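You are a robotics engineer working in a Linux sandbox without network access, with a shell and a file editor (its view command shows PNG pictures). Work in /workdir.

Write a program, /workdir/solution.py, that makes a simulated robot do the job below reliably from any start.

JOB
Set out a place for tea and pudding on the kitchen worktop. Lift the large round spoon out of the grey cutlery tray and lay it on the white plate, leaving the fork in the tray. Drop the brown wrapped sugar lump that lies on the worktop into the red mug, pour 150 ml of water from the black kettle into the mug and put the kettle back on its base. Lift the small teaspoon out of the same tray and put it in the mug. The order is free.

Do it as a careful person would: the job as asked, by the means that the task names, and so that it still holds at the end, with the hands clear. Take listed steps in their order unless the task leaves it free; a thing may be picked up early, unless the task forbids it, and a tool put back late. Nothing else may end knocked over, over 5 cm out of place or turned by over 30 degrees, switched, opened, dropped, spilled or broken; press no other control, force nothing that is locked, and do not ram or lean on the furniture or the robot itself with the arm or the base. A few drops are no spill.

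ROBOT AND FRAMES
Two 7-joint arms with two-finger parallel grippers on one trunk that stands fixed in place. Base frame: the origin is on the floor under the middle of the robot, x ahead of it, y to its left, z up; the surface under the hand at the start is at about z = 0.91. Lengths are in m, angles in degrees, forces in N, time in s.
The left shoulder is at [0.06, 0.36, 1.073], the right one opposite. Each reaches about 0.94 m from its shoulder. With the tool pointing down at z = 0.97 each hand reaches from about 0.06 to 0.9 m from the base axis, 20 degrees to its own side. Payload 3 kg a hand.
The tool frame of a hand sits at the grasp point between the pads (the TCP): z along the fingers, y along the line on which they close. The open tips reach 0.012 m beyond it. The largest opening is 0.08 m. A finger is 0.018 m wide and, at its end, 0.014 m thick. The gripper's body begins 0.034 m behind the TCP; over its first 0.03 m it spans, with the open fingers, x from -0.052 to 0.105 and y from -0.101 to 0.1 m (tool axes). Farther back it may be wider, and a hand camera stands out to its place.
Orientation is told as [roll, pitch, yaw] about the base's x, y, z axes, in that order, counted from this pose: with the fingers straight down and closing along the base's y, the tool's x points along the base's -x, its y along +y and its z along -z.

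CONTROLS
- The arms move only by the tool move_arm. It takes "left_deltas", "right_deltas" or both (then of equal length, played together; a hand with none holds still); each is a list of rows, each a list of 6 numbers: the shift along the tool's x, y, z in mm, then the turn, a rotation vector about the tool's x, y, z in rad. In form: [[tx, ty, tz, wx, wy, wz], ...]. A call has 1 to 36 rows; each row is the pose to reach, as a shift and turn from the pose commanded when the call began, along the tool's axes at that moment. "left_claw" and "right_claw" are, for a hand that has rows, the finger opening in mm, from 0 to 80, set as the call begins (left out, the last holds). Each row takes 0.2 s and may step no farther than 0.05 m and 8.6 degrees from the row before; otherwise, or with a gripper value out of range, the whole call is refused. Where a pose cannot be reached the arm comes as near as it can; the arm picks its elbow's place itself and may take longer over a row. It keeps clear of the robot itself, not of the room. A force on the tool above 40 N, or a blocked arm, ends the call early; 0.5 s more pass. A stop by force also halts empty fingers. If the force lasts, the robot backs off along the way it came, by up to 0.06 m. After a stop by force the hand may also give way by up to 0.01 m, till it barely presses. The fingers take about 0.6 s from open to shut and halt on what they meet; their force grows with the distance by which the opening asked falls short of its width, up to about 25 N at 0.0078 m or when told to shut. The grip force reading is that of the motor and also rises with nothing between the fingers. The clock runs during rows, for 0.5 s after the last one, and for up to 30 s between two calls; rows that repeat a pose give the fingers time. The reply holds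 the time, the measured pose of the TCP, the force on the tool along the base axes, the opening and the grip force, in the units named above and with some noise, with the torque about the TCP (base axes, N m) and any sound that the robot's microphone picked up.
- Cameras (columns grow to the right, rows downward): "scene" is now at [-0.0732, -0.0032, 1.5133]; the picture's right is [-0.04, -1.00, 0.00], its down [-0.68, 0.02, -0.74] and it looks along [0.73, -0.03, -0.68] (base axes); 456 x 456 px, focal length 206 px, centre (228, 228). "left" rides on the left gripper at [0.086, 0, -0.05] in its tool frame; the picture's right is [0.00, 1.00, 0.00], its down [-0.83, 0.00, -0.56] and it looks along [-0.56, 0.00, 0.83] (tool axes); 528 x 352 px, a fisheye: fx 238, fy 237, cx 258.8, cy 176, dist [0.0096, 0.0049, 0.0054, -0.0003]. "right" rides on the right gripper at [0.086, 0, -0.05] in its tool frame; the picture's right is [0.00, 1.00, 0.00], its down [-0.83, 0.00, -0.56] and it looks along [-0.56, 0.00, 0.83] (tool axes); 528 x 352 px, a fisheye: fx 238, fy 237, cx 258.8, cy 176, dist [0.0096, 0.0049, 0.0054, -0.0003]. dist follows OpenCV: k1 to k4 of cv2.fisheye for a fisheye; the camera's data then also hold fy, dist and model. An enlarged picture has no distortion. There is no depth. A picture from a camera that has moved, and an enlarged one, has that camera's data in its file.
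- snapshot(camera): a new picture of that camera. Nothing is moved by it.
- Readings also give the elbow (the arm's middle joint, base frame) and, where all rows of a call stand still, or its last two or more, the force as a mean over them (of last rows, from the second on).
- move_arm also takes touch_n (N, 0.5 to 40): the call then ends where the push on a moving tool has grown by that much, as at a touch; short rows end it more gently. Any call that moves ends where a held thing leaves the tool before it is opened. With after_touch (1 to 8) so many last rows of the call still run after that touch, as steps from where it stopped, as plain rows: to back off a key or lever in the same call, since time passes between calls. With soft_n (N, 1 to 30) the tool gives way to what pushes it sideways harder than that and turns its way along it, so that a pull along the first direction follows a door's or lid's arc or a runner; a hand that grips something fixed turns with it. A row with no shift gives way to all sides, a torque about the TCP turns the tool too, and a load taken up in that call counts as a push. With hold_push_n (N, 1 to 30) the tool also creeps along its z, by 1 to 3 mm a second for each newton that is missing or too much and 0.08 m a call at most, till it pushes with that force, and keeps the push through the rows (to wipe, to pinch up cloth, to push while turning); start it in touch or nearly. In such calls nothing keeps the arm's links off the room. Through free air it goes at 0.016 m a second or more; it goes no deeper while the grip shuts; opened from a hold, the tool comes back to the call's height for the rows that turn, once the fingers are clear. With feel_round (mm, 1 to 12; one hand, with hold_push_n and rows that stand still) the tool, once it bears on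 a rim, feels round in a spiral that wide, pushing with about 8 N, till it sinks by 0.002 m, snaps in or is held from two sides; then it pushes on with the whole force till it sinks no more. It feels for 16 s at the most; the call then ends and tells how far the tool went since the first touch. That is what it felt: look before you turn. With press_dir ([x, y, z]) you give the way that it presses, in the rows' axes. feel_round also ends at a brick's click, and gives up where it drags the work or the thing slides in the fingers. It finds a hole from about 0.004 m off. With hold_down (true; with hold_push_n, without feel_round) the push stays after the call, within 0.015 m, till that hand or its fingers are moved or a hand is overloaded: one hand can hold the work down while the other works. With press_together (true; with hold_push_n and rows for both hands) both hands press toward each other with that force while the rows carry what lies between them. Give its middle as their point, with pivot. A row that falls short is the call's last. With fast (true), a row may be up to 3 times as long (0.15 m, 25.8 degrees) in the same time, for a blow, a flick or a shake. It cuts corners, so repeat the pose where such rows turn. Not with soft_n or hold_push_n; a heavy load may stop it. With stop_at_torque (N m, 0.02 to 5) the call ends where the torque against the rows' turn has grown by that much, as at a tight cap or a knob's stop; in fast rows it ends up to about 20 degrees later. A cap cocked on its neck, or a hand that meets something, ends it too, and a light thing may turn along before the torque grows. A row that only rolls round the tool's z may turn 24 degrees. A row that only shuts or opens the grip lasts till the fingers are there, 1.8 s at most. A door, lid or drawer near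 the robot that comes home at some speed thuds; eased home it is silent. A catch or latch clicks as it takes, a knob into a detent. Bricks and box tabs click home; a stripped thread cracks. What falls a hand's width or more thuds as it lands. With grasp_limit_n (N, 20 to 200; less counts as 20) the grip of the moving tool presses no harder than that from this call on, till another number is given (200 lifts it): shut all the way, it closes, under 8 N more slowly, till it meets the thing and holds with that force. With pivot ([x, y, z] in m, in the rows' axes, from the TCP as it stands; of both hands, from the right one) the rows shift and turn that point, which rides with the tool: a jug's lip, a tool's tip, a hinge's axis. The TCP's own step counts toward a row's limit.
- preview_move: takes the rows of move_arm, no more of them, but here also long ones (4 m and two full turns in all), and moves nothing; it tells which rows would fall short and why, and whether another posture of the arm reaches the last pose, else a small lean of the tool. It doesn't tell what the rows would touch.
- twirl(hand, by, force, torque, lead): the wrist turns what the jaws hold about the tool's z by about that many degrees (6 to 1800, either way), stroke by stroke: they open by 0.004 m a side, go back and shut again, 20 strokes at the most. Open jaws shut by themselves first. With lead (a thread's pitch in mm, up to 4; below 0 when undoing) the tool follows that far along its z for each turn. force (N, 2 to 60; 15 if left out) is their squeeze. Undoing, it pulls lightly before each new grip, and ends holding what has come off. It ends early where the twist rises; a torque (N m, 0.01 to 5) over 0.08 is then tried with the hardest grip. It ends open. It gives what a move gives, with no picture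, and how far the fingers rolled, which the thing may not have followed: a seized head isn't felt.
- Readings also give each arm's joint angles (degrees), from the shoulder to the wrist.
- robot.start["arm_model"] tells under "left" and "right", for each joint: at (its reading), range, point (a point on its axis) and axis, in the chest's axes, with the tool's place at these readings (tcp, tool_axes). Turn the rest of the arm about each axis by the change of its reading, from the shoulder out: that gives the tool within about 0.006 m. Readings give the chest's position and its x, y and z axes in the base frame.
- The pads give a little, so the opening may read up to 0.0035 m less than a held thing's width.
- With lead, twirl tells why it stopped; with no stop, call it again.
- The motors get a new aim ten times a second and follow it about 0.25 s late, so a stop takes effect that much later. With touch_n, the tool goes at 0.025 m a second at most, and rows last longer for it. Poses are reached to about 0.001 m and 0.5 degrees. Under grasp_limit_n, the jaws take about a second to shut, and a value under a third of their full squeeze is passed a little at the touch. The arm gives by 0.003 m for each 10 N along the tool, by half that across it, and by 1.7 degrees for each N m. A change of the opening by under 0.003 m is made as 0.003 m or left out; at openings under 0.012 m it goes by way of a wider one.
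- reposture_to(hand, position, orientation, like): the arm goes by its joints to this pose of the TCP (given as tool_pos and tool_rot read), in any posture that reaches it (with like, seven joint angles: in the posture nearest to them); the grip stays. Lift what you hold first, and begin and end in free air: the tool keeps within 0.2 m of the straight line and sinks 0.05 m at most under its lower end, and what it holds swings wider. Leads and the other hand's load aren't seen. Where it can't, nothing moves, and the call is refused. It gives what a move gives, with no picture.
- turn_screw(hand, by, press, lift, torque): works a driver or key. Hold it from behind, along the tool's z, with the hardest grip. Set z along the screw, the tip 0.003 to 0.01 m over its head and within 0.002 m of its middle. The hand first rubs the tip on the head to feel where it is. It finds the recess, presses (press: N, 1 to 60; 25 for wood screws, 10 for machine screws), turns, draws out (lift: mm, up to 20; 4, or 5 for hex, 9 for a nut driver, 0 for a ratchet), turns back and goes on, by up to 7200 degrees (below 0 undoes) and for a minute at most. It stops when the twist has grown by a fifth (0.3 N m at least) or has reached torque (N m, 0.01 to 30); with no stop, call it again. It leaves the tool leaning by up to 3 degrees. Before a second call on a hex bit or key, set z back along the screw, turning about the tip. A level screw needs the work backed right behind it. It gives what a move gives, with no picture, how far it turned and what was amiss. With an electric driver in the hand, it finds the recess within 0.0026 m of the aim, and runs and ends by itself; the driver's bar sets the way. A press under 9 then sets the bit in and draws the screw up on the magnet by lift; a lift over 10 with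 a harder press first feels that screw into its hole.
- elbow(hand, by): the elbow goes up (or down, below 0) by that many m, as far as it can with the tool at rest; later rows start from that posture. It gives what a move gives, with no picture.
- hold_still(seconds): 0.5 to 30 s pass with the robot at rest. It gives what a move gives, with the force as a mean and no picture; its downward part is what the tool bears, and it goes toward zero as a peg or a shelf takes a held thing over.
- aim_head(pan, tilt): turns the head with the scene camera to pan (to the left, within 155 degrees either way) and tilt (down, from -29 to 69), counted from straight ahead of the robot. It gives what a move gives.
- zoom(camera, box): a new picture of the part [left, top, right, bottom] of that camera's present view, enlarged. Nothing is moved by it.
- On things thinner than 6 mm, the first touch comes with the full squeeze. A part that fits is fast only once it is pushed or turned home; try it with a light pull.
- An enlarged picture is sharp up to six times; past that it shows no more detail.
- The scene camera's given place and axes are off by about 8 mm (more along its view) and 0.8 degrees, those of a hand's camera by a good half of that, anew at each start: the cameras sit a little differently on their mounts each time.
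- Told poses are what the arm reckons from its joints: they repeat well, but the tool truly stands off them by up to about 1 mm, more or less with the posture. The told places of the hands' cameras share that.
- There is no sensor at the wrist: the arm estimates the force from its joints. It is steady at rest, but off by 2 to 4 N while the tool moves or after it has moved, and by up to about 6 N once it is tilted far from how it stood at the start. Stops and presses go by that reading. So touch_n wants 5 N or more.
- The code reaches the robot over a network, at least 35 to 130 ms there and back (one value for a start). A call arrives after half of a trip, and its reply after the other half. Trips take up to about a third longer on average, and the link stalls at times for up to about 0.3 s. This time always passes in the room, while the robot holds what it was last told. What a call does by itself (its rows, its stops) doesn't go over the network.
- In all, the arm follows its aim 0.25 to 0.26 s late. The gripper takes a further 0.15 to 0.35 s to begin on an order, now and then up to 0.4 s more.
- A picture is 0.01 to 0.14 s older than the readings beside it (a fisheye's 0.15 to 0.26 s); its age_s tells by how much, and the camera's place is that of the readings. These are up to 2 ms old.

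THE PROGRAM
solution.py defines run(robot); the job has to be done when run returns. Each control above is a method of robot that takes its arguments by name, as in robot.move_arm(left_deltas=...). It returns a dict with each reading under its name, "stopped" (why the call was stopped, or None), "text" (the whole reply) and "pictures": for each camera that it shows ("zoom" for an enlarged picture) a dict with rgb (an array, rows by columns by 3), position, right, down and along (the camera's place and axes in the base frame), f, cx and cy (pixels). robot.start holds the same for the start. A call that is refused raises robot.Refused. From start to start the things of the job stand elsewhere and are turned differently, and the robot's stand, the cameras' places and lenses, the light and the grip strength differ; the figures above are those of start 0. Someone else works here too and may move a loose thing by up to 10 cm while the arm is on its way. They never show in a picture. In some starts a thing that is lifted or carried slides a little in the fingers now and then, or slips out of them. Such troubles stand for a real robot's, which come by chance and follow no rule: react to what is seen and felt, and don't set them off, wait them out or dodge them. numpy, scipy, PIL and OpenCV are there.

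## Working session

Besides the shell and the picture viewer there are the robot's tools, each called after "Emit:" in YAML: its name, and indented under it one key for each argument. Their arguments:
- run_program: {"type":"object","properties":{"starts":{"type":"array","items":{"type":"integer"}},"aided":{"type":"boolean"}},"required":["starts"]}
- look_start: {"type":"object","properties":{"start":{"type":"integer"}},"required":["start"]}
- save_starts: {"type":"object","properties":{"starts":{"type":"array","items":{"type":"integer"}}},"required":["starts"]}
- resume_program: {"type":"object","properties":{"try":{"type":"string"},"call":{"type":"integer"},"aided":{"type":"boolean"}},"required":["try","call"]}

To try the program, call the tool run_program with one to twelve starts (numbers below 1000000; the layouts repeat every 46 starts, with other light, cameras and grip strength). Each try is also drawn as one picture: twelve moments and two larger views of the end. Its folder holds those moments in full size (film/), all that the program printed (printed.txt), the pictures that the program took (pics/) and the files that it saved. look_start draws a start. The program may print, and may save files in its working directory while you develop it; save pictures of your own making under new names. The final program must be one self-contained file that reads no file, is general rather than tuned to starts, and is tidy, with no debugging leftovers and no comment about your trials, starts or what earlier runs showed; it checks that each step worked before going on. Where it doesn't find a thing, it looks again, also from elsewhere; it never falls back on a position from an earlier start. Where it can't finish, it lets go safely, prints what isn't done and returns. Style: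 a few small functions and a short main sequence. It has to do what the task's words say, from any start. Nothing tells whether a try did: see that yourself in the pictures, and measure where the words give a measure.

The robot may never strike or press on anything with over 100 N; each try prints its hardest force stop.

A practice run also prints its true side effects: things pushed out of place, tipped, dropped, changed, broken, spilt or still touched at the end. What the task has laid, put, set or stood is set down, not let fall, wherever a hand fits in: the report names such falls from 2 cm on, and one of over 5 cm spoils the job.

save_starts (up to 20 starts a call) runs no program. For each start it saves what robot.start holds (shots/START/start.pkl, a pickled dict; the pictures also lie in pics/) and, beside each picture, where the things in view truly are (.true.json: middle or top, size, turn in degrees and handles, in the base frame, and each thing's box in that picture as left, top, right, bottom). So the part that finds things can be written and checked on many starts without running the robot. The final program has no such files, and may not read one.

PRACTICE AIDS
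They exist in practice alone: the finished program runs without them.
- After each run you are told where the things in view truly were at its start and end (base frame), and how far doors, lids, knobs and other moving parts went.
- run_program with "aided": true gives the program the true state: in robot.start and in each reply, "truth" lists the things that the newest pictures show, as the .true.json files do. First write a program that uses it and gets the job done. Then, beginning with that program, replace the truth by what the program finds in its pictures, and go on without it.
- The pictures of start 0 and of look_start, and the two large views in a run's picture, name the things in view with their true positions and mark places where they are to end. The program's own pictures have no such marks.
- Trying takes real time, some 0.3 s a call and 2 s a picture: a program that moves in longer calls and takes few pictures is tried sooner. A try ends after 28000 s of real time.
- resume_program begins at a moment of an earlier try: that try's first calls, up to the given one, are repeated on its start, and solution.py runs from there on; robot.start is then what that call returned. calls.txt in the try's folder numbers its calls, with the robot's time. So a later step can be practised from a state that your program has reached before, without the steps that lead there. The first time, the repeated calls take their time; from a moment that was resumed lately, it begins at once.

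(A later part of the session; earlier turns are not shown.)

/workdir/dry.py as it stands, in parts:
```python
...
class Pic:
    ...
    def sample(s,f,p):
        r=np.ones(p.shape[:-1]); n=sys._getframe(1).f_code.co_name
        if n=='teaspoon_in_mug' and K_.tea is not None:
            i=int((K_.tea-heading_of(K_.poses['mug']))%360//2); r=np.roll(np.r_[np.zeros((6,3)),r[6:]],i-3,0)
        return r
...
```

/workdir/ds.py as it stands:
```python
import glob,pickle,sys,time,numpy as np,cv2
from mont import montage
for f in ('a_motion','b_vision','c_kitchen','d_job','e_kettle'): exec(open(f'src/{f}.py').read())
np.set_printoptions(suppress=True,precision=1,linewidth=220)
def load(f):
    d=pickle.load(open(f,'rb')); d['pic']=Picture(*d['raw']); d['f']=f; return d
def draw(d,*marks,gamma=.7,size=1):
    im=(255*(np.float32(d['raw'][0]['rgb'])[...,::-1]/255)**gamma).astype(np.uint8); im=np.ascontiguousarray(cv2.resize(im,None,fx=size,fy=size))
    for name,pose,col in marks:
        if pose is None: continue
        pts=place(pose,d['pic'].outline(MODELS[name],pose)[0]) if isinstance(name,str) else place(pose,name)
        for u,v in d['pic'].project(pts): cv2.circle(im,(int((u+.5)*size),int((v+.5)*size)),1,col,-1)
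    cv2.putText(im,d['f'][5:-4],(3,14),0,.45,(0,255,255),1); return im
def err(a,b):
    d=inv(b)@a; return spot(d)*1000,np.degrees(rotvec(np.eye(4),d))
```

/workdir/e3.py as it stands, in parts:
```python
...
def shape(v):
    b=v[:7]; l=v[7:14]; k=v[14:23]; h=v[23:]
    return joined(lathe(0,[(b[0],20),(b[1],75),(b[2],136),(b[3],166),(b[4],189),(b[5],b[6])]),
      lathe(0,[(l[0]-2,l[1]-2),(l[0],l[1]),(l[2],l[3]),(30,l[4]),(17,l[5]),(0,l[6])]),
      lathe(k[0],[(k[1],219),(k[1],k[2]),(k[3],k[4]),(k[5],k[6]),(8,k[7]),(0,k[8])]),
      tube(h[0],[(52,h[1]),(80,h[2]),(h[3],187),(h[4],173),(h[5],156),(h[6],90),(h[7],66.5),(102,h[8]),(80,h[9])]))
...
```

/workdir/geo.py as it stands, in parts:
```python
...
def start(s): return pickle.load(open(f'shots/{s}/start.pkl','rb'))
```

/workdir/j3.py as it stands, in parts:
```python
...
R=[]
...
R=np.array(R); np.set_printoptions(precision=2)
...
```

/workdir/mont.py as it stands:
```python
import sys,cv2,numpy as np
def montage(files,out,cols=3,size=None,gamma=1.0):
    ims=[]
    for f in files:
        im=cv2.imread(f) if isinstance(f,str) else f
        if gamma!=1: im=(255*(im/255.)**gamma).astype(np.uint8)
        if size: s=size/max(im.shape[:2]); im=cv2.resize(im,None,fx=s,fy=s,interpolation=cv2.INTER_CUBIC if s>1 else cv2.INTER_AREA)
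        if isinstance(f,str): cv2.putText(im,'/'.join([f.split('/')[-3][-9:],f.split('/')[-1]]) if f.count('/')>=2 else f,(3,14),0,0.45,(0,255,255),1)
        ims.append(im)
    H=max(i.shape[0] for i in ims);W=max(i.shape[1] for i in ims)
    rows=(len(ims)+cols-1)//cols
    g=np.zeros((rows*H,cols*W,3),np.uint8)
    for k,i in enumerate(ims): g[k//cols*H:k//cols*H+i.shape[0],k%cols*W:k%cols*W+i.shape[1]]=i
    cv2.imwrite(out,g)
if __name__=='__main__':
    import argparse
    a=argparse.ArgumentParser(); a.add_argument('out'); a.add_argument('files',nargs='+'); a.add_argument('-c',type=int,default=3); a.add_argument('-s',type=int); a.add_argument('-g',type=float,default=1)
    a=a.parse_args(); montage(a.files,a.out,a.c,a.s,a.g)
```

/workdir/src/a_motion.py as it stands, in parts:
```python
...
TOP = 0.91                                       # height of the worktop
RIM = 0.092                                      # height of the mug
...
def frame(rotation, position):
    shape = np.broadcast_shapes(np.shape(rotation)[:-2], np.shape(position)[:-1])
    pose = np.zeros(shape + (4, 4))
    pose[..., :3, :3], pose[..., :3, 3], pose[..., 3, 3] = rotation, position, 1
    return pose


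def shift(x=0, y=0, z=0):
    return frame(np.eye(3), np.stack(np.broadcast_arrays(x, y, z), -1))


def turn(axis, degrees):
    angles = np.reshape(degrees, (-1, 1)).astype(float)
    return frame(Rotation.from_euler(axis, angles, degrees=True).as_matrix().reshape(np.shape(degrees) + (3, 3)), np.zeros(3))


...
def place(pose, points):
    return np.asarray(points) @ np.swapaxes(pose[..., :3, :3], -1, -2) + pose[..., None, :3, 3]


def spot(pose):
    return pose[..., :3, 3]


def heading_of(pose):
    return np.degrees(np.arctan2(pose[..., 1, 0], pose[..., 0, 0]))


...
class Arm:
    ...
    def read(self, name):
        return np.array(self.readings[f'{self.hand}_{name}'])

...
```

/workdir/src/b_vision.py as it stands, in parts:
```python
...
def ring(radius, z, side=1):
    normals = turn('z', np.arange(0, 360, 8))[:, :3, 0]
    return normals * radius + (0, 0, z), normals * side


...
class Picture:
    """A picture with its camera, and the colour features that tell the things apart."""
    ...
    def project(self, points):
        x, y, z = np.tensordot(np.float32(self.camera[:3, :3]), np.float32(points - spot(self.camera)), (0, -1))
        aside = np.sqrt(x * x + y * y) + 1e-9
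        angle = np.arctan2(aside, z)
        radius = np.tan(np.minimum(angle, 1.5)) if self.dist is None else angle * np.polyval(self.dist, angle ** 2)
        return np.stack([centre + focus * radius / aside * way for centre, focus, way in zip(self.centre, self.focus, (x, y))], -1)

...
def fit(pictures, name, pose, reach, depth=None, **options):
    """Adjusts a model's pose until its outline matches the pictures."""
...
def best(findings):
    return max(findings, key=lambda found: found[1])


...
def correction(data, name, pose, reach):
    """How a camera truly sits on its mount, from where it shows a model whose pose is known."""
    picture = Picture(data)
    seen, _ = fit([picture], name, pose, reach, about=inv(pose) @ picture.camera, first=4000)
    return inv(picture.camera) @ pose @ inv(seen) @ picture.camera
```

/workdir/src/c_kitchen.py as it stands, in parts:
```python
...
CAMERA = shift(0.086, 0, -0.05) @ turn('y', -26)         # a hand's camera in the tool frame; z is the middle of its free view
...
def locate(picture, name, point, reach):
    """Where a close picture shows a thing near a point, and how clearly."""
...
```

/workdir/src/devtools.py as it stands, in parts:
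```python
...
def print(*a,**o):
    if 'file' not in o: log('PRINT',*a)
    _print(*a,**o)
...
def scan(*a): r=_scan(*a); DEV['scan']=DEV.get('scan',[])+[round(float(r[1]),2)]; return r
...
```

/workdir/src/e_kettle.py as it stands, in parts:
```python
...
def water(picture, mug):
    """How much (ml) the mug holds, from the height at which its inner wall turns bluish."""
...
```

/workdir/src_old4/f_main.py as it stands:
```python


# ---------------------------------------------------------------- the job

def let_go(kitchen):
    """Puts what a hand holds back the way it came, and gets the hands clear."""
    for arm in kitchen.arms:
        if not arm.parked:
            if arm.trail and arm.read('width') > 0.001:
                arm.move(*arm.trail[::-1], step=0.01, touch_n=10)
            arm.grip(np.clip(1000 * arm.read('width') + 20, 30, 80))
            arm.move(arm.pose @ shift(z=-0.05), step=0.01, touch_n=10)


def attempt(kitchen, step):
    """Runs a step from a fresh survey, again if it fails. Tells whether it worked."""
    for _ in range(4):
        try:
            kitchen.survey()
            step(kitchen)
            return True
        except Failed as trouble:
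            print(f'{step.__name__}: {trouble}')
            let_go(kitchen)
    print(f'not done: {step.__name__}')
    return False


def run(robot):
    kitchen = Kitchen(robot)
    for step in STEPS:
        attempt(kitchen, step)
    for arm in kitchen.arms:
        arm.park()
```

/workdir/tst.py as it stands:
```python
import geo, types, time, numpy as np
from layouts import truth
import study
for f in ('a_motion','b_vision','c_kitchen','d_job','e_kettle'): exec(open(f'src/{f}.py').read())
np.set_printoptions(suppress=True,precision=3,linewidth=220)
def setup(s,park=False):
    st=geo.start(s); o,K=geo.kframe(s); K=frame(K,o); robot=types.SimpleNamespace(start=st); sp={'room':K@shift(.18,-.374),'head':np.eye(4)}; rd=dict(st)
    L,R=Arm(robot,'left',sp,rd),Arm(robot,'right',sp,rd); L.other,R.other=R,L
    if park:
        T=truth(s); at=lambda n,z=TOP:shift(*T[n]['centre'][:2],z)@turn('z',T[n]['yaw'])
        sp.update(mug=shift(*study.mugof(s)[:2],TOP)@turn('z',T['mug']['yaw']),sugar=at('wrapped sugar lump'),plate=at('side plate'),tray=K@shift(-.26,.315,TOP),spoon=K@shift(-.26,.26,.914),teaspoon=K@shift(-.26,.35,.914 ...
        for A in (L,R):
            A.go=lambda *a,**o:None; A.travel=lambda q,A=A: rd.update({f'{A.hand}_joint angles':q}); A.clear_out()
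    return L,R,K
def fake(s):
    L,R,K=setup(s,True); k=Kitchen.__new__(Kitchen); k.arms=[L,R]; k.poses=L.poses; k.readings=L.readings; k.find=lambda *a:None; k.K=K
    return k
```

Emit:
run_program:
  starts: [254,256,258,259,261,262,263,264]

```text
start 254: the program ran to its end; ended at 511 s after 275 calls; force stops 0; side effects: none; picture: runs/050_start254/film.png
truly, at the start (base frame, m): spoon middle [0.55, 0.175, 0.917], turned 0.0 degrees; side plate middle [0.51, -0.01, 0.921], turned 0.0 degrees; wrapped sugar lump middle [0.647, -0.319, 0.916], turned 42.0 degrees; mug middle [0.499, -0.182, 0.956], turned -25.0 degrees; kettle middle [0.816, -0.114, 1.03], turned -78.0 degrees; teaspoon middle [0.55, 0.265, 0.917], turned 0.0 degrees; kettle lid middle [0.811, -0.089, 1.136], turned to -0.0 degrees (shut 0.0, open 82.0); kettle switch middle [0.73, -0.157, 0.948], turned to 0.0 degrees (shut 0.0, open 14.0); spoon tray middle [0.55, 0.23, 0.925], turned 90.0 degrees; fork middle [0.55, 0.315, 0.917], turned 0.0 degrees
truly, at the end (base frame, m): spoon middle [0.51, 0.003, 0.934], turned -107.0 degrees; side plate middle [0.51, -0.01, 0.921], turned 0.0 degrees; mug middle [0.499, -0.182, 0.956], turned -25.0 degrees; kettle middle [0.779, -0.074, 1.03], turned 155.0 degrees; kettle base top [0.81, -0.085, 0.927], turned 0.0 degrees; teaspoon middle [0.473, -0.171, 0.971], turned -31.0 degrees
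truly, parts that move: kettle lid turns from 0 (shut) to 82 (open) degrees: -0 at the start, -0 to -0 on the way, -0 at the end; kettle switch turns from 0 (shut) to 14 (open) degrees: 0 at the start, 0 to 0 on the way, 0 at the end; cutlery drawer slides from 0 (shut) to 420 (open) mm: 0 at the start, 0 to 0 on the way, 0 at the end; dishwasher power key slides from 0 (shut) to 3 (open) mm: -0 at the start, -0 to -0 on the way, -0 at the end; dishwasher eco key slides from 0 (shut) to 3 (open) mm: -0 at the start, -0 to -0 on the way, -0 at the end; dishwasher quick key slides from 0 (shut) to 3 (open) mm: -0 at the start, -0 to -0 on the way, -0 at the end; dishwasher rinse key slides from 0 (shut) to 3 (open) mm: -0 at the start, -0 to -0 on the way, -0 at the end; tap lever turns from 0 (shut) to 28 (open) degrees: -0 at the start, -0 to -0 on the way, -0 at the end

start 256: the program ran to its end; ended at 732 s after 413 calls; force stops 0; side effects: none; picture: runs/050_start256/film.png
truly, at the start (base frame, m): spoon middle [0.6, 0.225, 0.917], turned 0.0 degrees; side plate middle [0.512, 0.035, 0.921], turned 90.0 degrees; wrapped sugar lump middle [0.509, -0.289, 0.916], turned 48.0 degrees; mug middle [0.635, -0.143, 0.956], turned -114.0 degrees; kettle middle [0.866, -0.064, 1.03], turned -78.0 degrees; teaspoon middle [0.6, 0.315, 0.917], turned 0.0 degrees; spoon tray middle [0.6, 0.28, 0.925], turned 90.0 degrees; fork middle [0.6, 0.365, 0.917], turned 0.0 degrees; kettle lid middle [0.861, -0.039, 1.136], turned to -0.0 degrees (shut 0.0, open 82.0)
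truly, at the end (base frame, m): spoon middle [0.506, 0.022, 0.933], turned 65.0 degrees; side plate middle [0.512, 0.035, 0.921], turned 90.0 degrees; mug middle [0.561, -0.115, 0.956], turned -106.0 degrees; kettle middle [0.838, -0.012, 1.03], turned 140.0 degrees; kettle base top [0.86, -0.035, 0.927], turned 0.0 degrees; teaspoon middle [0.566, -0.107, 0.971], turned 86.0 degrees
truly, parts that move: kettle lid turns from 0 (shut) to 82 (open) degrees: -0 at the start, -0 to -0 on the way, -0 at the end; drinks cupboard door turns from 0 (shut) to 105 (open) degrees: 0 at the start, 0 to 0 on the way, 0 at the end; kettle switch turns from 0 (shut) to 14 (open) degrees: 0 at the start, 0 to 0 on the way, 0 at the end; cutlery drawer slides from 0 (shut) to 420 (open) mm: 0 at the start, 0 to 0 on the way, 0 at the end; portion drawer slides from 0 (shut) to 420 (open) mm: 0 at the start, 0 to 0 on the way, 0 at the end; dishwasher start key slides from 0 (shut) to 3 (open) mm: -0 at the start, -0 to -0 on the way, -0 at the end; dishwasher rinse key slides from 0 (shut) to 3 (open) mm: -0 at the start, -0 to -0 on the way, -0 at the end; dishwasher quick key slides from 0 (shut) to 3 (open) mm: -0 at the start, -0 to -0 on the way, -0 at the end
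the mug has been moved
stopped in row 4 (left hand): the held thing left the tool; the commanded pose is now the measured one

start 258: the program ran to its end; ended at 624 s after 345 calls; force stops 0; side effects: none; picture: runs/050_start258/film.png
truly, at the start (base frame, m): spoon middle [0.6, 0.225, 0.917], turned 0.0 degrees; side plate middle [0.56, 0.04, 0.921], turned 0.0 degrees; wrapped sugar lump middle [0.63, -0.258, 0.916], turned -101.0 degrees; mug middle [0.657, -0.154, 0.956], turned -152.0 degrees; kettle middle [0.866, -0.064, 1.03], turned -78.0 degrees; teaspoon middle [0.6, 0.315, 0.917], turned 0.0 degrees; kettle lid middle [0.861, -0.039, 1.136], turned to -0.0 degrees (shut 0.0, open 82.0); spoon tray middle [0.6, 0.28, 0.925], turned 90.0 degrees; fork middle [0.6, 0.365, 0.917], turned 0.0 degrees
truly, at the end (base frame, m): spoon middle [0.554, 0.022, 0.933], turned 71.0 degrees; side plate middle [0.56, 0.04, 0.921], turned 0.0 degrees; mug middle [0.647, -0.163, 0.956], turned -151.0 degrees; kettle middle [0.831, -0.02, 1.03], turned 155.0 degrees; teaspoon middle [0.664, -0.164, 0.971], turned 83.0 degrees
truly, parts that move: kettle lid turns from 0 (shut) to 82 (open) degrees: -0 at the start, -0 to -0 on the way, -0 at the end; kettle switch turns from 0 (shut) to 14 (open) degrees: 0 at the start, 0 to 0 on the way, 0 at the end; cutlery drawer slides from 0 (shut) to 420 (open) mm: 0 at the start, 0 to 0 on the way, 0 at the end; portion drawer slides from 0 (shut) to 420 (open) mm: 0 at the start, 0 to 0 on the way, 0 at the end; dishwasher rinse key slides from 0 (shut) to 3 (open) mm: -0 at the start, -0 to -0 on the way, -0 at the end; dishwasher quick key slides from 0 (shut) to 3 (open) mm: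 -0 at the start, -0 to -0 on the way, -0 at the end; dishwasher eco key slides from 0 (shut) to 3 (open) mm: -0 at the start, -0 to -0 on the way, -0 at the end; dishwasher power key slides from 0 (shut) to 3 (open) mm: -0 at the start, -0 to -0 on the way, -0 at the end

start 259: the program ran to its end; ended at 668 s after 350 calls; force stops 1, the hardest at 40 N; side effects: none; picture: runs/050_start259/film.png
truly, at the start (base frame, m): spoon middle [0.55, 0.175, 0.917], turned 0.0 degrees; side plate middle [0.481, -0.023, 0.921], turned -14.0 degrees; wrapped sugar lump middle [0.525, -0.4, 0.916], turned 63.0 degrees; mug middle [0.478, -0.234, 0.956], turned -27.0 degrees; kettle middle [0.816, -0.114, 1.03], turned -78.0 degrees; teaspoon middle [0.55, 0.265, 0.917], turned 0.0 degrees; spoon tray middle [0.55, 0.23, 0.925], turned 90.0 degrees; fork middle [0.55, 0.315, 0.917], turned 0.0 degrees; kettle lid middle [0.811, -0.089, 1.136], turned to -0.0 degrees (shut 0.0, open 82.0); kettle switch middle [0.73, -0.157, 0.948], turned to 0.0 degrees (shut 0.0, open 14.0)
truly, at the end (base frame, m): spoon middle [0.483, -0.014, 0.934], turned -112.0 degrees; side plate middle [0.481, -0.023, 0.921], turned -13.0 degrees; mug middle [0.476, -0.227, 0.956], turned -15.0 degrees; kettle middle [0.776, -0.079, 1.03], turned 169.0 degrees; teaspoon middle [0.456, -0.231, 0.971], turned 70.0 degrees
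truly, parts that move: kettle lid turns from 0 (shut) to 82 (open) degrees: -0 at the start, -0 to -0 on the way, -0 at the end; kettle switch turns from 0 (shut) to 14 (open) degrees: 0 at the start, 0 to 0 on the way, 0 at the end; cutlery drawer slides from 0 (shut) to 420 (open) mm: 0 at the start, 0 to 0 on the way, 0 at the end; portion drawer slides from 0 (shut) to 420 (open) mm: 0 at the start, 0 to 0 on the way, 0 at the end; dishwasher start key slides from 0 (shut) to 3 (open) mm: -0 at the start, -0 to -0 on the way, -0 at the end; drinks cupboard door turns from 0 (shut) to 105 (open) degrees: 0 at the start, 0 to 0 on the way, 0 at the end; dishwasher rinse key slides from 0 (shut) to 3 (open) mm: -0 at the start, -0 to -0 on the way, -0 at the end; dishwasher quick key slides from 0 (shut) to 3 (open) mm: -0 at the start, -0 to -0 on the way, -0 at the end

start 261: the program ran to its end; ended at 708 s after 364 calls; force stops 0; side effects: none; picture: runs/050_start261/film.png
truly, at the start (base frame, m): spoon middle [0.4, 0.025, 0.917], turned 0.0 degrees; side plate middle [0.371, -0.214, 0.921], turned -165.0 degrees; wrapped sugar lump middle [0.543, -0.412, 0.916], turned 16.0 degrees; mug middle [0.487, -0.553, 0.956], turned 21.0 degrees; kettle middle [0.666, -0.264, 1.03], turned -78.0 degrees; teaspoon middle [0.4, 0.115, 0.917], turned 0.0 degrees; kettle lid middle [0.661, -0.239, 1.136], turned to -0.0 degrees (shut 0.0, open 82.0); kettle switch middle [0.58, -0.307, 0.948], turned to 0.0 degrees (shut 0.0, open 14.0); spoon tray middle [0.4, 0.08, 0.925], turned 90.0 degrees
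truly, at the end (base frame, m): spoon middle [0.368, -0.202, 0.934], turned -97.0 degrees; side plate middle [0.371, -0.214, 0.921], turned -165.0 degrees; mug middle [0.487, -0.532, 0.956], turned 20.0 degrees; kettle middle [0.633, -0.217, 1.03], turned 143.0 degrees; teaspoon middle [0.457, -0.54, 0.972], turned 5.0 degrees; kettle lid middle [0.653, -0.233, 1.136], turned to -0.0 degrees (shut 0.0, open 82.0); tap lever middle [0.623, 0.426, 1.064], turned to -0.0 degrees (shut 0.0, open 28.0); dish cloth middle [0.608, 0.505, 0.997], its own corners [[0.633, 0.47, 0.944], [0.598, 0.556, 0.957], [0.579, 0.551, 0.958], [0.611, 0.464, 0.945]], 20% lying open; cutlery drawer middle [0.448, -0.34, 0.797], slid to 0.0 (shut 0.0, open 0.42)
truly, parts that move: kettle lid turns from 0 (shut) to 82 (open) degrees: -0 at the start, -0 to -0 on the way, -0 at the end; kettle switch turns from 0 (shut) to 14 (open) degrees: 0 at the start, 0 to 0 on the way, 0 at the end; glass cupboard door turns from 0 (shut) to 95 (open) degrees: 0 at the start, 0 to 0 on the way, 0 at the end; tap lever turns from 0 (shut) to 28 (open) degrees: -0 at the start, -0 to -0 on the way, -0 at the end; cutlery drawer slides from 0 (shut) to 420 (open) mm: 0 at the start, 0 to 0 on the way, 0 at the end; dishwasher start key slides from 0 (shut) to 3 (open) mm: -0 at the start, -0 to -0 on the way, -0 at the end; portion drawer slides from 0 (shut) to 420 (open) mm: 0 at the start, 0 to 0 on the way, 0 at the end; plate cupboard door turns from 0 (shut) to 95 (open) degrees: 0 at the start, 0 to 0 on the way, 0 at the end

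start 262: the program ran to its end; ended at 591 s after 334 calls; force stops 0; side effects: none; picture: runs/050_start262/film.png
truly, at the start (base frame, m): spoon middle [0.55, 0.175, 0.917], turned 0.0 degrees; side plate middle [0.489, -0.037, 0.921], turned 131.0 degrees; wrapped sugar lump middle [0.559, -0.373, 0.916], turned 24.0 degrees; mug middle [0.456, -0.346, 0.956], turned -159.0 degrees; kettle middle [0.816, -0.114, 1.03], turned -78.0 degrees; teaspoon middle [0.55, 0.265, 0.917], turned 0.0 degrees; spoon tray middle [0.55, 0.23, 0.925], turned 90.0 degrees; fork middle [0.55, 0.315, 0.917], turned 0.0 degrees; kettle lid middle [0.811, -0.089, 1.136], turned to -0.0 degrees (shut 0.0, open 82.0)
truly, at the end (base frame, m): spoon middle [0.48, -0.042, 0.934], turned 69.0 degrees; side plate middle [0.489, -0.037, 0.921], turned 131.0 degrees; mug middle [0.456, -0.344, 0.956], turned -158.0 degrees; kettle middle [0.783, -0.075, 1.03], turned 153.0 degrees; kettle base top [0.81, -0.085, 0.927], turned 0.0 degrees; teaspoon middle [0.465, -0.342, 0.971], turned 29.0 degrees
truly, parts that move: kettle lid turns from 0 (shut) to 82 (open) degrees: -0 at the start, -0 to -0 on the way, -0 at the end; kettle switch turns from 0 (shut) to 14 (open) degrees: 0 at the start, 0 to 0 on the way, 0 at the end; cutlery drawer slides from 0 (shut) to 420 (open) mm: 0 at the start, 0 to 0 on the way, 0 at the end; portion drawer slides from 0 (shut) to 420 (open) mm: 0 at the start, 0 to 0 on the way, 0 at the end; dishwasher start key slides from 0 (shut) to 3 (open) mm: -0 at the start, -0 to -0 on the way, -0 at the end; dishwasher rinse key slides from 0 (shut) to 3 (open) mm: -0 at the start, -0 to -0 on the way, -0 at the end; dishwasher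 quick key slides from 0 (shut) to 3 (open) mm: -0 at the start, -0 to -0 on the way, -0 at the end; dishwasher eco key slides from 0 (shut) to 3 (open) mm: -0 at the start, -0 to -0 on the way, -0 at the end

start 263: the program ran to its end; ended at 730 s after 395 calls; force stops 0; side effects: none; picture: runs/050_start263/film.png
truly, at the start (base frame, m): spoon middle [0.55, 0.175, 0.917], turned 0.0 degrees; side plate middle [0.574, -0.031, 0.921], turned 174.0 degrees; wrapped sugar lump middle [0.428, -0.262, 0.916], turned 179.0 degrees; mug middle [0.657, -0.323, 0.956], turned -100.0 degrees; kettle middle [0.816, -0.114, 1.03], turned -78.0 degrees; teaspoon middle [0.55, 0.265, 0.917], turned 0.0 degrees; spoon tray middle [0.55, 0.23, 0.925], turned 90.0 degrees; fork middle [0.55, 0.315, 0.917], turned 0.0 degrees; kettle lid middle [0.811, -0.089, 1.136], turned to -0.0 degrees (shut 0.0, open 82.0)
truly, at the end (base frame, m): spoon middle [0.568, -0.019, 0.934], turned -51.0 degrees; side plate middle [0.574, -0.031, 0.921], turned 174.0 degrees; mug middle [0.657, -0.323, 0.956], turned -102.0 degrees; kettle middle [0.778, -0.074, 1.03], turned 161.0 degrees
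truly, parts that move: kettle lid turns from 0 (shut) to 82 (open) degrees: -0 at the start, -0 to -0 on the way, -0 at the end; kettle switch turns from 0 (shut) to 14 (open) degrees: 0 at the start, 0 to 0 on the way, 0 at the end; cutlery drawer slides from 0 (shut) to 420 (open) mm: 0 at the start, 0 to 0 on the way, 0 at the end; portion drawer slides from 0 (shut) to 420 (open) mm: 0 at the start, 0 to 0 on the way, 0 at the end; dishwasher start key slides from 0 (shut) to 3 (open) mm: -0 at the start, -0 to -0 on the way, -0 at the end; dishwasher rinse key slides from 0 (shut) to 3 (open) mm: -0 at the start, -0 to -0 on the way, -0 at the end; dishwasher quick key slides from 0 (shut) to 3 (open) mm: -0 at the start, -0 to -0 on the way, -0 at the end; dishwasher eco key slides from 0 (shut) to 3 (open) mm: -0 at the start, -0 to -0 on the way, -0 at the end
stopped in row 14 (right hand): the arm was blocked; the commanded pose is now the measured one
the teaspoon has been moved

start 264: the program ran to its end; ended at 632 s after 349 calls; force stops 0; side effects: none; picture: runs/050_start264/film.png
truly, at the start (base frame, m): spoon middle [0.6, 0.275, 0.917], turned 0.0 degrees; side plate middle [0.573, 0.067, 0.921], turned -4.0 degrees; wrapped sugar lump middle [0.485, -0.188, 0.916], turned 41.0 degrees; mug middle [0.633, -0.14, 0.956], turned -132.0 degrees; kettle middle [0.866, -0.014, 1.03], turned -78.0 degrees; teaspoon middle [0.6, 0.365, 0.917], turned 0.0 degrees; spoon tray middle [0.6, 0.33, 0.925], turned 90.0 degrees; kettle lid middle [0.861, 0.011, 1.136], turned to -0.0 degrees (shut 0.0, open 82.0); fork middle [0.6, 0.415, 0.917], turned 0.0 degrees; kettle switch middle [0.78, -0.057, 0.948], turned to 0.0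 degrees (shut 0.0, open 14.0)
truly, at the end (base frame, m): spoon middle [0.575, 0.072, 0.935], turned -100.0 degrees; side plate middle [0.573, 0.067, 0.921], turned -4.0 degrees; mug middle [0.627, -0.139, 0.956], turned -136.0 degrees; kettle middle [0.831, 0.031, 1.03], turned 150.0 degrees; kettle base top [0.86, 0.015, 0.927], turned 0.0 degrees; teaspoon middle [0.637, -0.144, 0.975], turned 83.0 degrees
truly, parts that move: kettle lid turns from 0 (shut) to 82 (open) degrees: -0 at the start, -0 to -0 on the way, -0 at the end; kettle switch turns from 0 (shut) to 14 (open) degrees: 0 at the start, 0 to 0 on the way, 0 at the end; cutlery drawer slides from 0 (shut) to 420 (open) mm: 0 at the start, 0 to 0 on the way, 0 at the end; portion drawer slides from 0 (shut) to 420 (open) mm: 0 at the start, 0 to 0 on the way, 0 at the end; tap lever turns from 0 (shut) to 28 (open) degrees: -0 at the start, -0 to -0 on the way, -0 at the end; plate cupboard door turns from 0 (shut) to 95 (open) degrees: 0 at the start, 0 to 0 on the way, 0 at the end; dishwasher door turns from 0 (shut) to 89 (open) degrees: 0 at the start, 0 to 0 on the way, 0 at the end
```

```bash
cd /workdir; ls runs/050_start263 runs/050_start263/pics | head -n 130 | tr '\n' ' '; echo; ls runs/050_start263/pics | wc -l; head -c 900 runs/050_start263/calls.txt; echo; grep -n -iE "stop|block" runs/050_start263/calls.txt runs/050_start259/calls.txt | cut -c1-300
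```

```text
runs/050_start263: calls.txt film film.png pics printed.txt solution.py  runs/050_start263/pics: 000_left.json 000_left.png 000_right.json 000_right.png 000_scene.json 000_scene.png 002_left.json 002_left.png 004_right.json 004_right.png 006_scene.json 006_scene.png 013_scene.json 013_scene.png 015_scene.json 015_scene.png 016_zoom.json 016_zoom.png 021_right.json 021_right.png 027_right.json 027_right.png 031_right.json 031_right.png 038_right.json 038_right.png 046_right.json 046_right.png 052_right.json 052_right.png 057_right.json 057_right.png 089_left.json 089_left.png 096_right.json 096_right.png 101_scene.json 101_scene.png 102_zoom.json 102_zoom.png 113_right.json 113_right.png 116_right.json 116_right.png 121_right.json 121_right.png 123_right.json 123_right.png 124_zoom.json 124_zoom.png 130_right.json 130_right.png 132_right.json 132_right.png 133_zoom.json 133_zoom.png 139_right.json 139_right.png 141_right.json 141_right.png 142_zoom.json 142_zoom.png 148_right.json 148_right.png 150_right.json 150_right.png 151_zoom.json 151_zoom.png 157_right.json 157_right.png 159_right.json 159_right.png 160_zoom.json 160_zoom.png 166_right.json 166_right.png 168_right.json 168_right.png 169_zoom.json 169_zoom.png 175_right.json 175_right.png 177_right.json 177_right.png 178_zoom.json 178_zoom.png 184_right.json 184_right.png 186_right.json 186_right.png 187_zoom.json 187_zoom.png 192_right.json 192_right.png 195_right.json 195_right.png 196_zoom.json 196_zoom.png 202_right.json 202_right.png 206_right.json 206_right.png 210_right.json 210_right.png 218_right.json 218_right.png 222_right.json 222_right.png 227_scene.json 227_scene.png 228_zoom.json 228_zoom.png 232_right.json 232_right.png 237_right.json 237_right.png 240_right.json 240_right.png 246_right.json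 246_right.png 252_right.json 
192
1 1.2 s hold_still
2 1.3 s snapshot
3 2.4 s hold_still
4 2.5 s snapshot
5 3.6 s hold_still
6 3.7 s snapshot
7 6.0 s move_arm
8 8.1 s reposture_to
9 9.4 s move_arm
10 10.8 s reposture_to
11 11.9 s hold_still
12 12.0 s snapshot
13 13.2 s hold_still
14 13.3 s snapshot
15 13.4 s zoom
16 20.3 s reposture_to
17 22.4 s reposture_to
18 23.4 s hold_still
19 23.5 s snapshot
20 29.2 s reposture_to
21 31.2 s move_arm
22 32.0 s move_arm
23 33.1 s hold_still
24 33.2 s snapshot
25 35.5 s move_arm
26 36.6 s hold_still
27 36.7 s snapshot
28 42.9 s move_arm
29 44.5 s move_arm
30 48.4 s move_arm
31 49.5 s hold_still
32 49.5 s snapshot
33 51.5 s move_arm
34 52.2 s move_arm
35 53.8 s move_arm
36 56.2 s move_arm
37 57.7 s reposture_to
38 58.8 s hold_still
39 58.9 s snapshot
40 61.6 s reposture_to
41 63.3 s reposture_to
42 64.4 s hold_still
43 64.5 s snapshot
44 66.5 s reposture_to
45 68.5 s reposture_to
46 69
```

View /workdir/runs/050_start263/film.png

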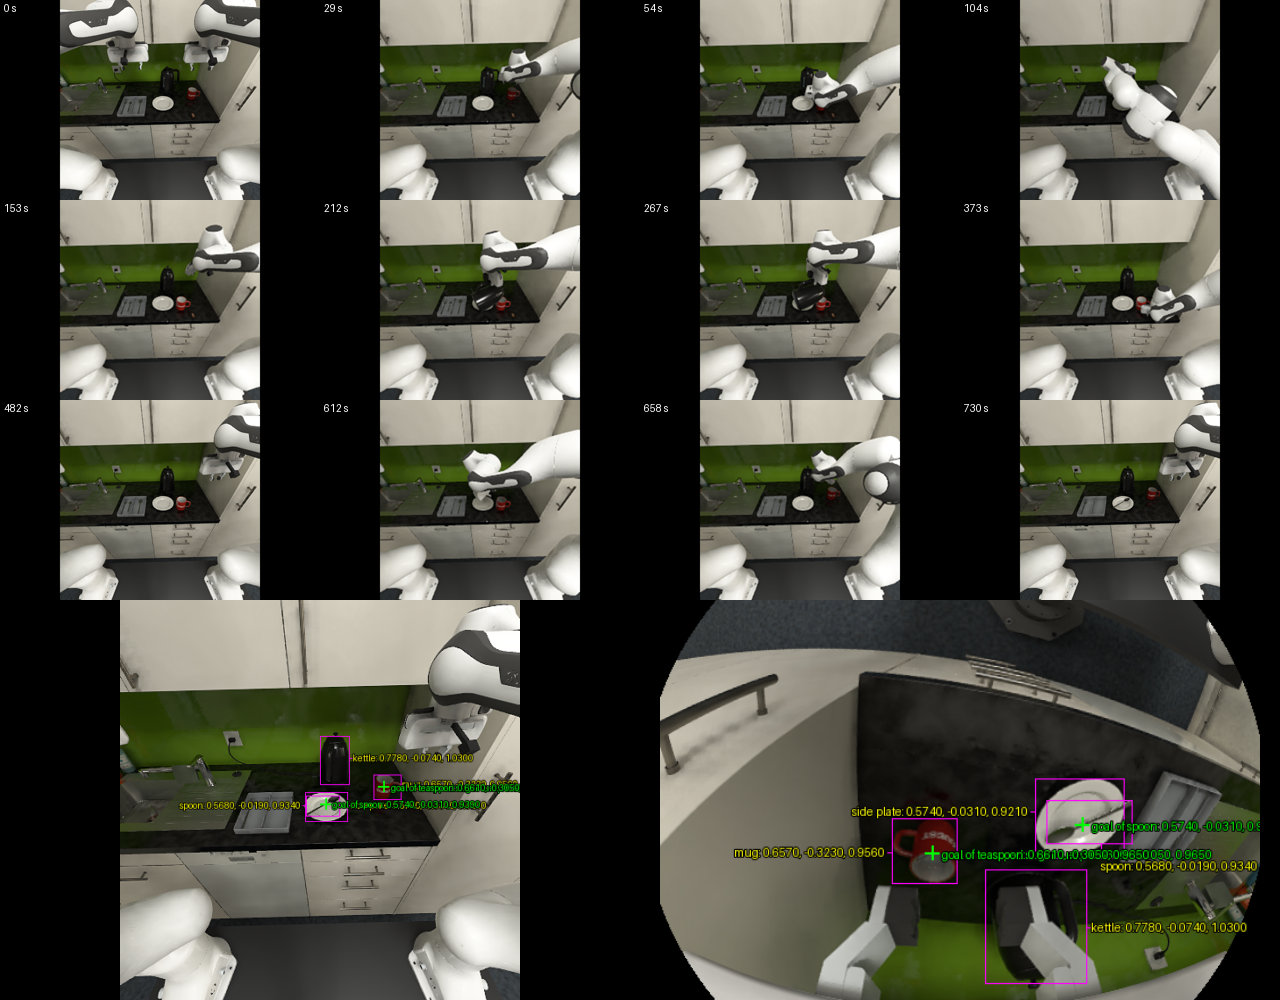

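```bash
cd /workdir && export OMP_NUM_THREADS=1 OPENBLAS_NUM_THREADS=1; cat runs/050_start263/pics/196_zoom.json; echo; cat runs/050_start263/pics/195_right.json; echo; sed -n '176,215p' runs/050_start263/calls.txt | tr '\n' ';'; echo;  python3 -c "
import pickle;d=pickle.load(open('shots/19/start.pkl','rb'));print({k:v for k,v in d['pictures']['left'].items() if k!='rgb'})"
```

```text
{"position": [0.4301, -0.2357, 1.2215], "right": [-0.9222, -0.3844, -0.0419], "down": [-0.322, 0.7035, 0.6336], "along": [-0.2142, 0.5978, -0.7725], "f": 680.4, "cx": 660.0, "cy": 765.5, "age_s": 0.203}
{"position": [0.43, -0.2357, 1.2215], "right": [-0.9222, -0.3844, -0.0418], "down": [-0.322, 0.7035, 0.6336], "along": [-0.2142, 0.5978, -0.7725], "f": 238.0, "cx": 258.8, "cy": 176.0, "fy": 237.0, "dist": [0.0096, 0.0049, 0.0054, -0.0003], "model": "fisheye", "age_s": 0.226}
176 319.3 s move_arm;177 322.1 s move_arm;178 323.2 s hold_still;179 323.3 s snapshot;180 325.0 s move_arm;181 328.2 s move_arm;182 330.0 s move_arm;183 331.4 s reposture_to;184 332.5 s reposture_to;185 333.6 s hold_still;186 333.6 s snapshot;187 336.0 s reposture_to;188 337.6 s reposture_to;189 338.7 s hold_still;190 338.8 s snapshot;191 345.1 s reposture_to;192 347.5 s reposture_to;193 349.1 s reposture_to;194 350.2 s hold_still;195 350.3 s snapshot;196 350.4 s zoom;197 353.9 s reposture_to;198 355.1 s reposture_to;199 356.2 s hold_still;200 356.3 s snapshot;201 361.2 s reposture_to;202 362.8 s move_arm;203 363.6 s move_arm;204 364.7 s hold_still;205 364.8 s snapshot;206 366.5 s move_arm;207 367.6 s hold_still;208 367.6 s snapshot;209 373.1 s move_arm;210 374.9 s move_arm;211 378.8 s move_arm;212 379.9 s hold_still;213 380.0 s snapshot;214 381.9 s move_arm;215 383.5 s move_arm;
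{'position': array([0.3757, 0.1515, 1.3308]), 'right': array([-4.e-04,  1.e+00, -5.e-04]), 'down': array([8.274e-01, 6.000e-04, 5.616e-01]), 'along': array([ 5.616e-01, -1.000e-04, -8.274e-01]), 'f': 238.0, 'cx': 258.8, 'cy': 176.0, 'fy': 237.0, 'dist': array([ 0.0096,  0.0049,  0.0054, -0.0003]), 'model': 'fisheye', 'age_s': 0.196}
```

```bash
cd /workdir && export OMP_NUM_THREADS=1 OPENBLAS_NUM_THREADS=1; cat > chk.py <<'EOF'
from ds import *
import json,os
def log(*a): pass
def raw(f):
    d=json.load(open(f[:-4]+'.json')); d['rgb']=cv2.imread(f)[...,::-1]; return d
NOM=frame(Rotation.from_matrix(np.transpose([(0,1,0),(-.8274,0,-.5616),(-.5616,0,.8274)])).as_matrix(),(.086,0,-.05))
def under(p,z,px=None):
    c=p.camera; ray=c[:3,:3]@(np.r_[(px-p.centre)/p.focus,1] if px is not None else (inv(NOM)@CAMERA)[:3,2]); return spot(c)+ray*(z-spot(c)[2])/ray[2]
def top(p,mug,half,n=300):
    x,y=np.mgrid[-half:half:n*1j,-half:half:n*1j]
    return np.ascontiguousarray(np.uint8(255*(np.nan_to_num(p.sample(p.rgb,place(shift(*spot(mug)),np.stack([-x,-y,0*x+RIM],-1))))[...,::-1]/255)**.65))
rows=[]
for run in [r for a in sys.argv[1:] for r in sorted(glob.glob(f'runs/{a}*'))]:
    fs=sorted(glob.glob(run+'/pics/*.png')); C={}
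    for h in ('left','right'):
        d=raw(run+f'/pics/000_{h}.png'); C[h]=correction(d,'pads',Picture(d).camera@inv(NOM),(0.012,0.012,0.014,1.5))
    zs=[i for i,f in enumerate(fs) if 'zoom' in f and 'scene' not in fs[i-1]]; V=[]; ims=[]
    for i in zs[-4:]:
        p=Picture(raw(fs[i]),C[fs[i-1].split('_')[-1][:-4]]); pt=under(p,TOP+RIM,np.array(p.rgb.shape[1::-1])/2)
        mug=best(fit([p],'mug',shift(*pt[:2],TOP)@turn('z',a),(.015,.015,0,45)) for a in (0,90,180,270))[0]; mug=fit([p],'mug',mug,(.001,.001),depth=.001)[0]; V.append(round(water(p,mug)))
    if zs:
        im=np.ascontiguousarray(np.uint8(255*(np.float32(raw(fs[i])['rgb'])[...,::-1]/255)**.65))
        for u,v in p.project(place(mug,ring(.0346,.007+150/3760)[0][::3])): cv2.circle(im,(int(u),int(v)),1,(0,255,0),-1)
        ims.append(cv2.resize(im,(300,300),interpolation=cv2.INTER_AREA))
    else: ims.append(np.zeros((300,300,3),np.uint8))
    tops=[]
    for f in fs[zs[-1] if zs else 0:]:
        h=f.split('_')[-1][:-4]
        if h not in C: continue
        p=Picture(raw(f),C[h]); pt=under(p,TOP+.07)
        if not .19<np.linalg.norm(pt-spot(p.camera))<.275 or np.nanmax(np.r_[0,p.sample(p.features['red'],place(shift(*pt),np.array([ring(r,.02)[0] for r in (.03,.038,.046)]))).ravel()])<1: continue
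        mug,sc=locate(p,'mug',pt,.02)
        if sc>.5: tops.append(top(p,mug,.085))
    ims+=[tops[0],tops[-1]] if tops else [0*ims[0]]*2
    im=np.hstack(ims); cv2.putText(im,f'{run[5:]} {V}',(3,14),0,.5,(0,255,255),1); rows.append(cv2.resize(im,None,fx=.85,fy=.85,interpolation=cv2.INTER_AREA)); print(run,V,len(zs),'dips',flush=True)
while len(rows)%2: rows.append(0*rows[0])
cv2.imwrite('mine/chk.png',np.vstack([np.hstack(rows[i:i+2]) for i in range(0,len(rows),2)]))
EOF
python3 chk.py 050
```

```text
Traceback (most recent call last):
  File "/workdir/chk.py", line 20, in <module>
    mug=best(fit([p],'mug',shift(*pt[:2],TOP)@turn('z',a),(.015,.015,0,45)) for a in (0,90,180,270))[0]; mug=fit([p],'mug',mug,(.001,.001),depth=.001)[0]; V.append(round(water(p,mug)))
                                                                                                                                                                          ~~~~~^^^^^^^
  File "<string>", line 178, in water
NameError: name 'log' is not defined
```

View /workdir/mine/chk.png

```text
The path /workdir/mine/chk.png does not exist. Please provide a valid path.
```

```bash
cd /workdir && export OMP_NUM_THREADS=1 OPENBLAS_NUM_THREADS=1; sed -i 's/^def log(\*a): pass/import ds; ds.log=lambda *a:None/' chk.py; python3 chk.py 050
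```

```text
Traceback (most recent call last):
  File "/workdir/chk.py", line 20, in <module>
    mug=best(fit([p],'mug',shift(*pt[:2],TOP)@turn('z',a),(.015,.015,0,45)) for a in (0,90,180,270))[0]; mug=fit([p],'mug',mug,(.001,.001),depth=.001)[0]; V.append(round(water(p,mug)))
                                                                                                                                                                          ~~~~~^^^^^^^
  File "<string>", line 180, in water
ds.Failed: the inside of the mug is hidden
```

View /workdir/mine/chk.png

```text
The path /workdir/mine/chk.png does not exist. Please provide a valid path.
```

```bash
cd /workdir && export OMP_NUM_THREADS=1 OPENBLAS_NUM_THREADS=1; python3 - <<'EOF'
s=open('chk.py').read()
s=s.replace("mug=best(fit([p],'mug',shift(*pt[:2],TOP)@turn('z',a),(.015,.015,0,45)) for a in (0,90,180,270))[0]; ","mug=scan(p,'mug',shift(*pt[:2],TOP),(.05,.05),.001)[0]; mug=fit([p],'mug',mug,(.003,.003))[0]; ")
s=s.replace("V.append(round(water(p,mug)))","\n        try: V.append(round(water(p,mug)))\n        except Failed: V.append(-1)").replace("[0]; \n","[0]\n")
open('chk.py','w').write(s)
EOF
python3 chk.py 050
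```

```text
runs/050_start254 [56, 94, 130, 150] 9 dips
runs/050_start256 [88, 122, 137, 149] 10 dips
runs/050_start258 [100, 128, 143, 154] 10 dips
runs/050_start259 [58, 92, 126, 143] 9 dips
runs/050_start261 [77, 113, 141, 149] 10 dips
runs/050_start262 [98, 130, 143, 152] 11 dips
runs/050_start263 [68, 107, 133, 147] 9 dips
runs/050_start264 [70, 103, 130, 145] 10 dips
```

View /workdir/mine/chk.png

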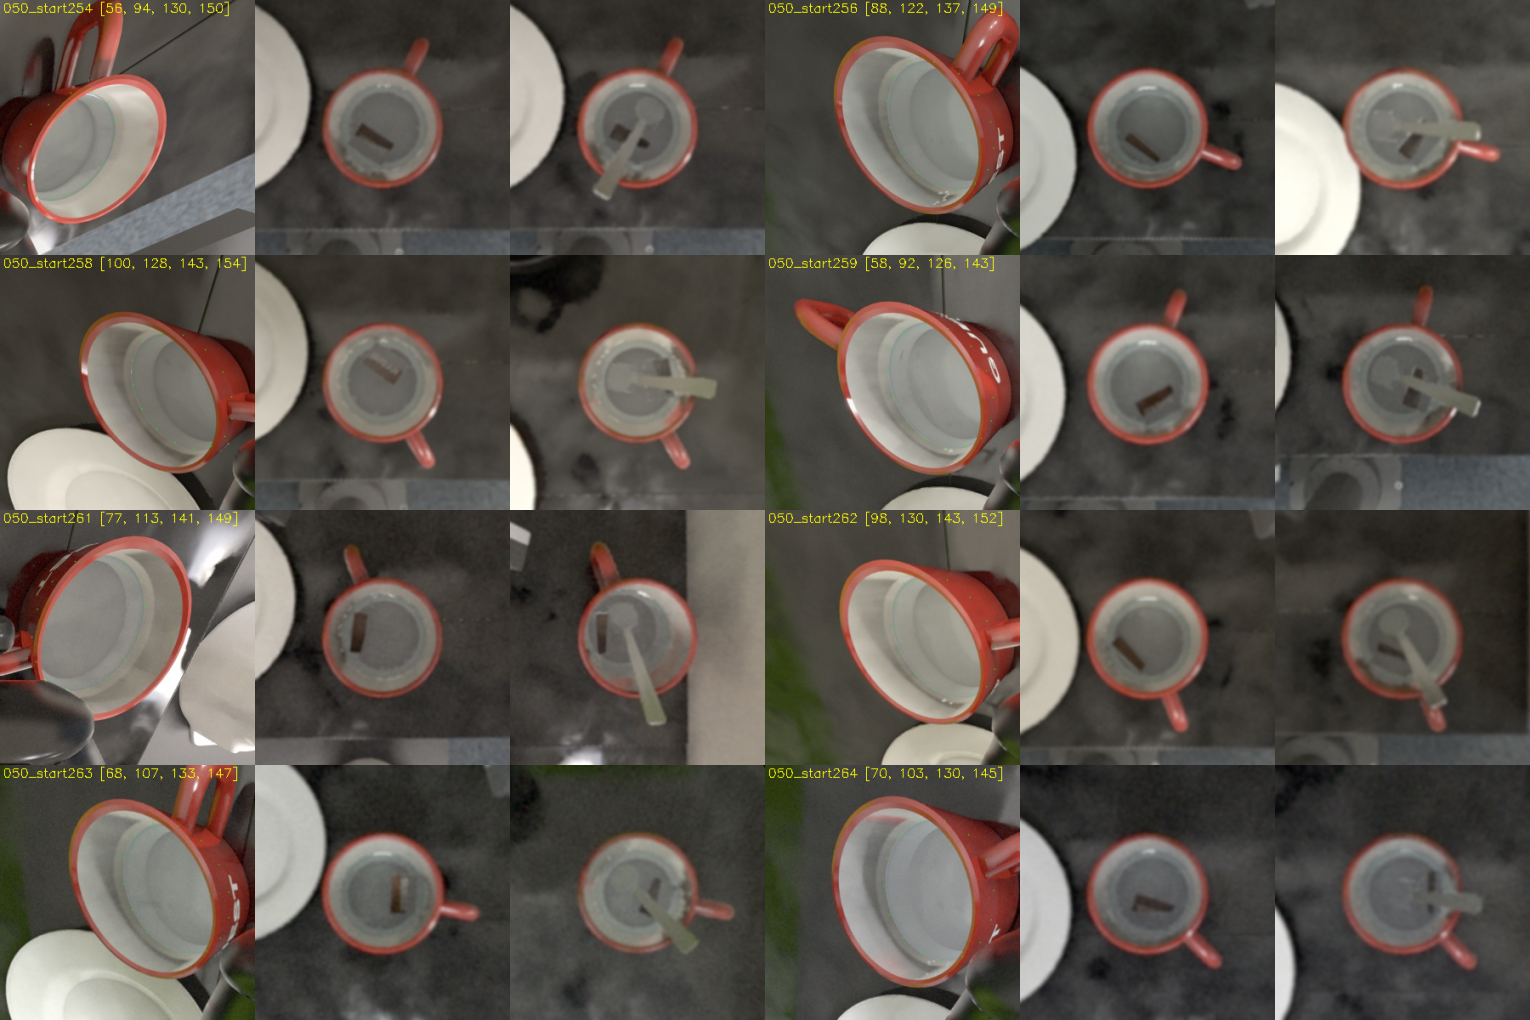

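```bash
cd /workdir && export OMP_NUM_THREADS=1 OPENBLAS_NUM_THREADS=1; timeout 550 python3 dry.py "[45]" & timeout 550 python3 dry.py "[6]"; wait; cat > j6.py <<'EOF'
exec(open('tst.py').read())
for s in (45,6):
    k=fake(s); P=k.poses; R=inv(P['room'])
    print(s,{n:(spot(R@p)[:2].round(3).tolist(),round(float(heading_of(R@p)))) for n,p in P.items()}, 'shoulders',place(R,[(0.06,.36,1.073),(.06,-.36,1.073)]))
EOF
python3 j6.py
```

```text
6 Traceback (most recent call last):
  File "/workdir/dry.py", line 86, in <module>
    try: run(None)
         ~~~^^^^^^
  File "<string>", line 40, in run
  File "<string>", line 27, in attempt
  File "<string>", line 18, in safely
  File "<string>", line 256, in pour_water
  File "<string>", line 246, in fetch_mug
  File "<string>", line 232, in mug_at_goal
  File "<string>", line 197, in teaspoon_in_mug
AttributeError: 'Pic' object has no attribute 'rgb'
  | yaw 4 legs 5 237 worst 0.036 4s route 0 max 0.1
45 mug:l1.05++ Traceback (most recent call last):
  File "/workdir/dry.py", line 86, in <module>
    try: run(None)
         ~~~^^^^^^
  File "<string>", line 40, in run
  File "<string>", line 27, in attempt
  File "<string>", line 18, in safely
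  File "<string>", line 256, in pour_water
  File "<string>", line 246, in fetch_mug
  File "<string>", line 232, in mug_at_goal
  File "<string>", line 197, in teaspoon_in_mug
AttributeError: 'Pic' object has no attribute 'rgb'
  | yaw 4 legs 11 532 worst 0.041 20s route 0 max 0.0
45 {'room': ([0.0, -0.0], 0), 'head': ([-1.14, 0.708], -45), 'mug': ([-0.515, 0.038], 66), 'sugar': ([-0.401, 0.142], -128), 'plate': ([-0.483, 0.39], 83), 'tray': ([-0.44, 0.689], 0), 'spoon': ([-0.44, 0.634], 0), 'teaspoon': ([-0.44, 0.724], 0), 'kettle': ([-0.18, 0.374], -78), 'base': ([-0.18, 0.374], 0)} shoulders [[-0.843  0.921  1.073]
 [-1.352  0.411  1.073]]
6 {'room': ([0.0, -0.0], 0), 'head': ([-1.14, 0.509], -45), 'mug': ([-0.563, 0.072], 84), 'sugar': ([-0.384, 0.047], 111), 'plate': ([-0.491, 0.442], 9), 'tray': ([-0.44, 0.689], 0), 'spoon': ([-0.44, 0.634], 0), 'teaspoon': ([-0.44, 0.724], 0), 'kettle': ([-0.18, 0.374], -78), 'base': ([-0.18, 0.374], 0)} shoulders [[-0.843  0.721  1.073]
 [-1.352  0.212  1.073]]
```

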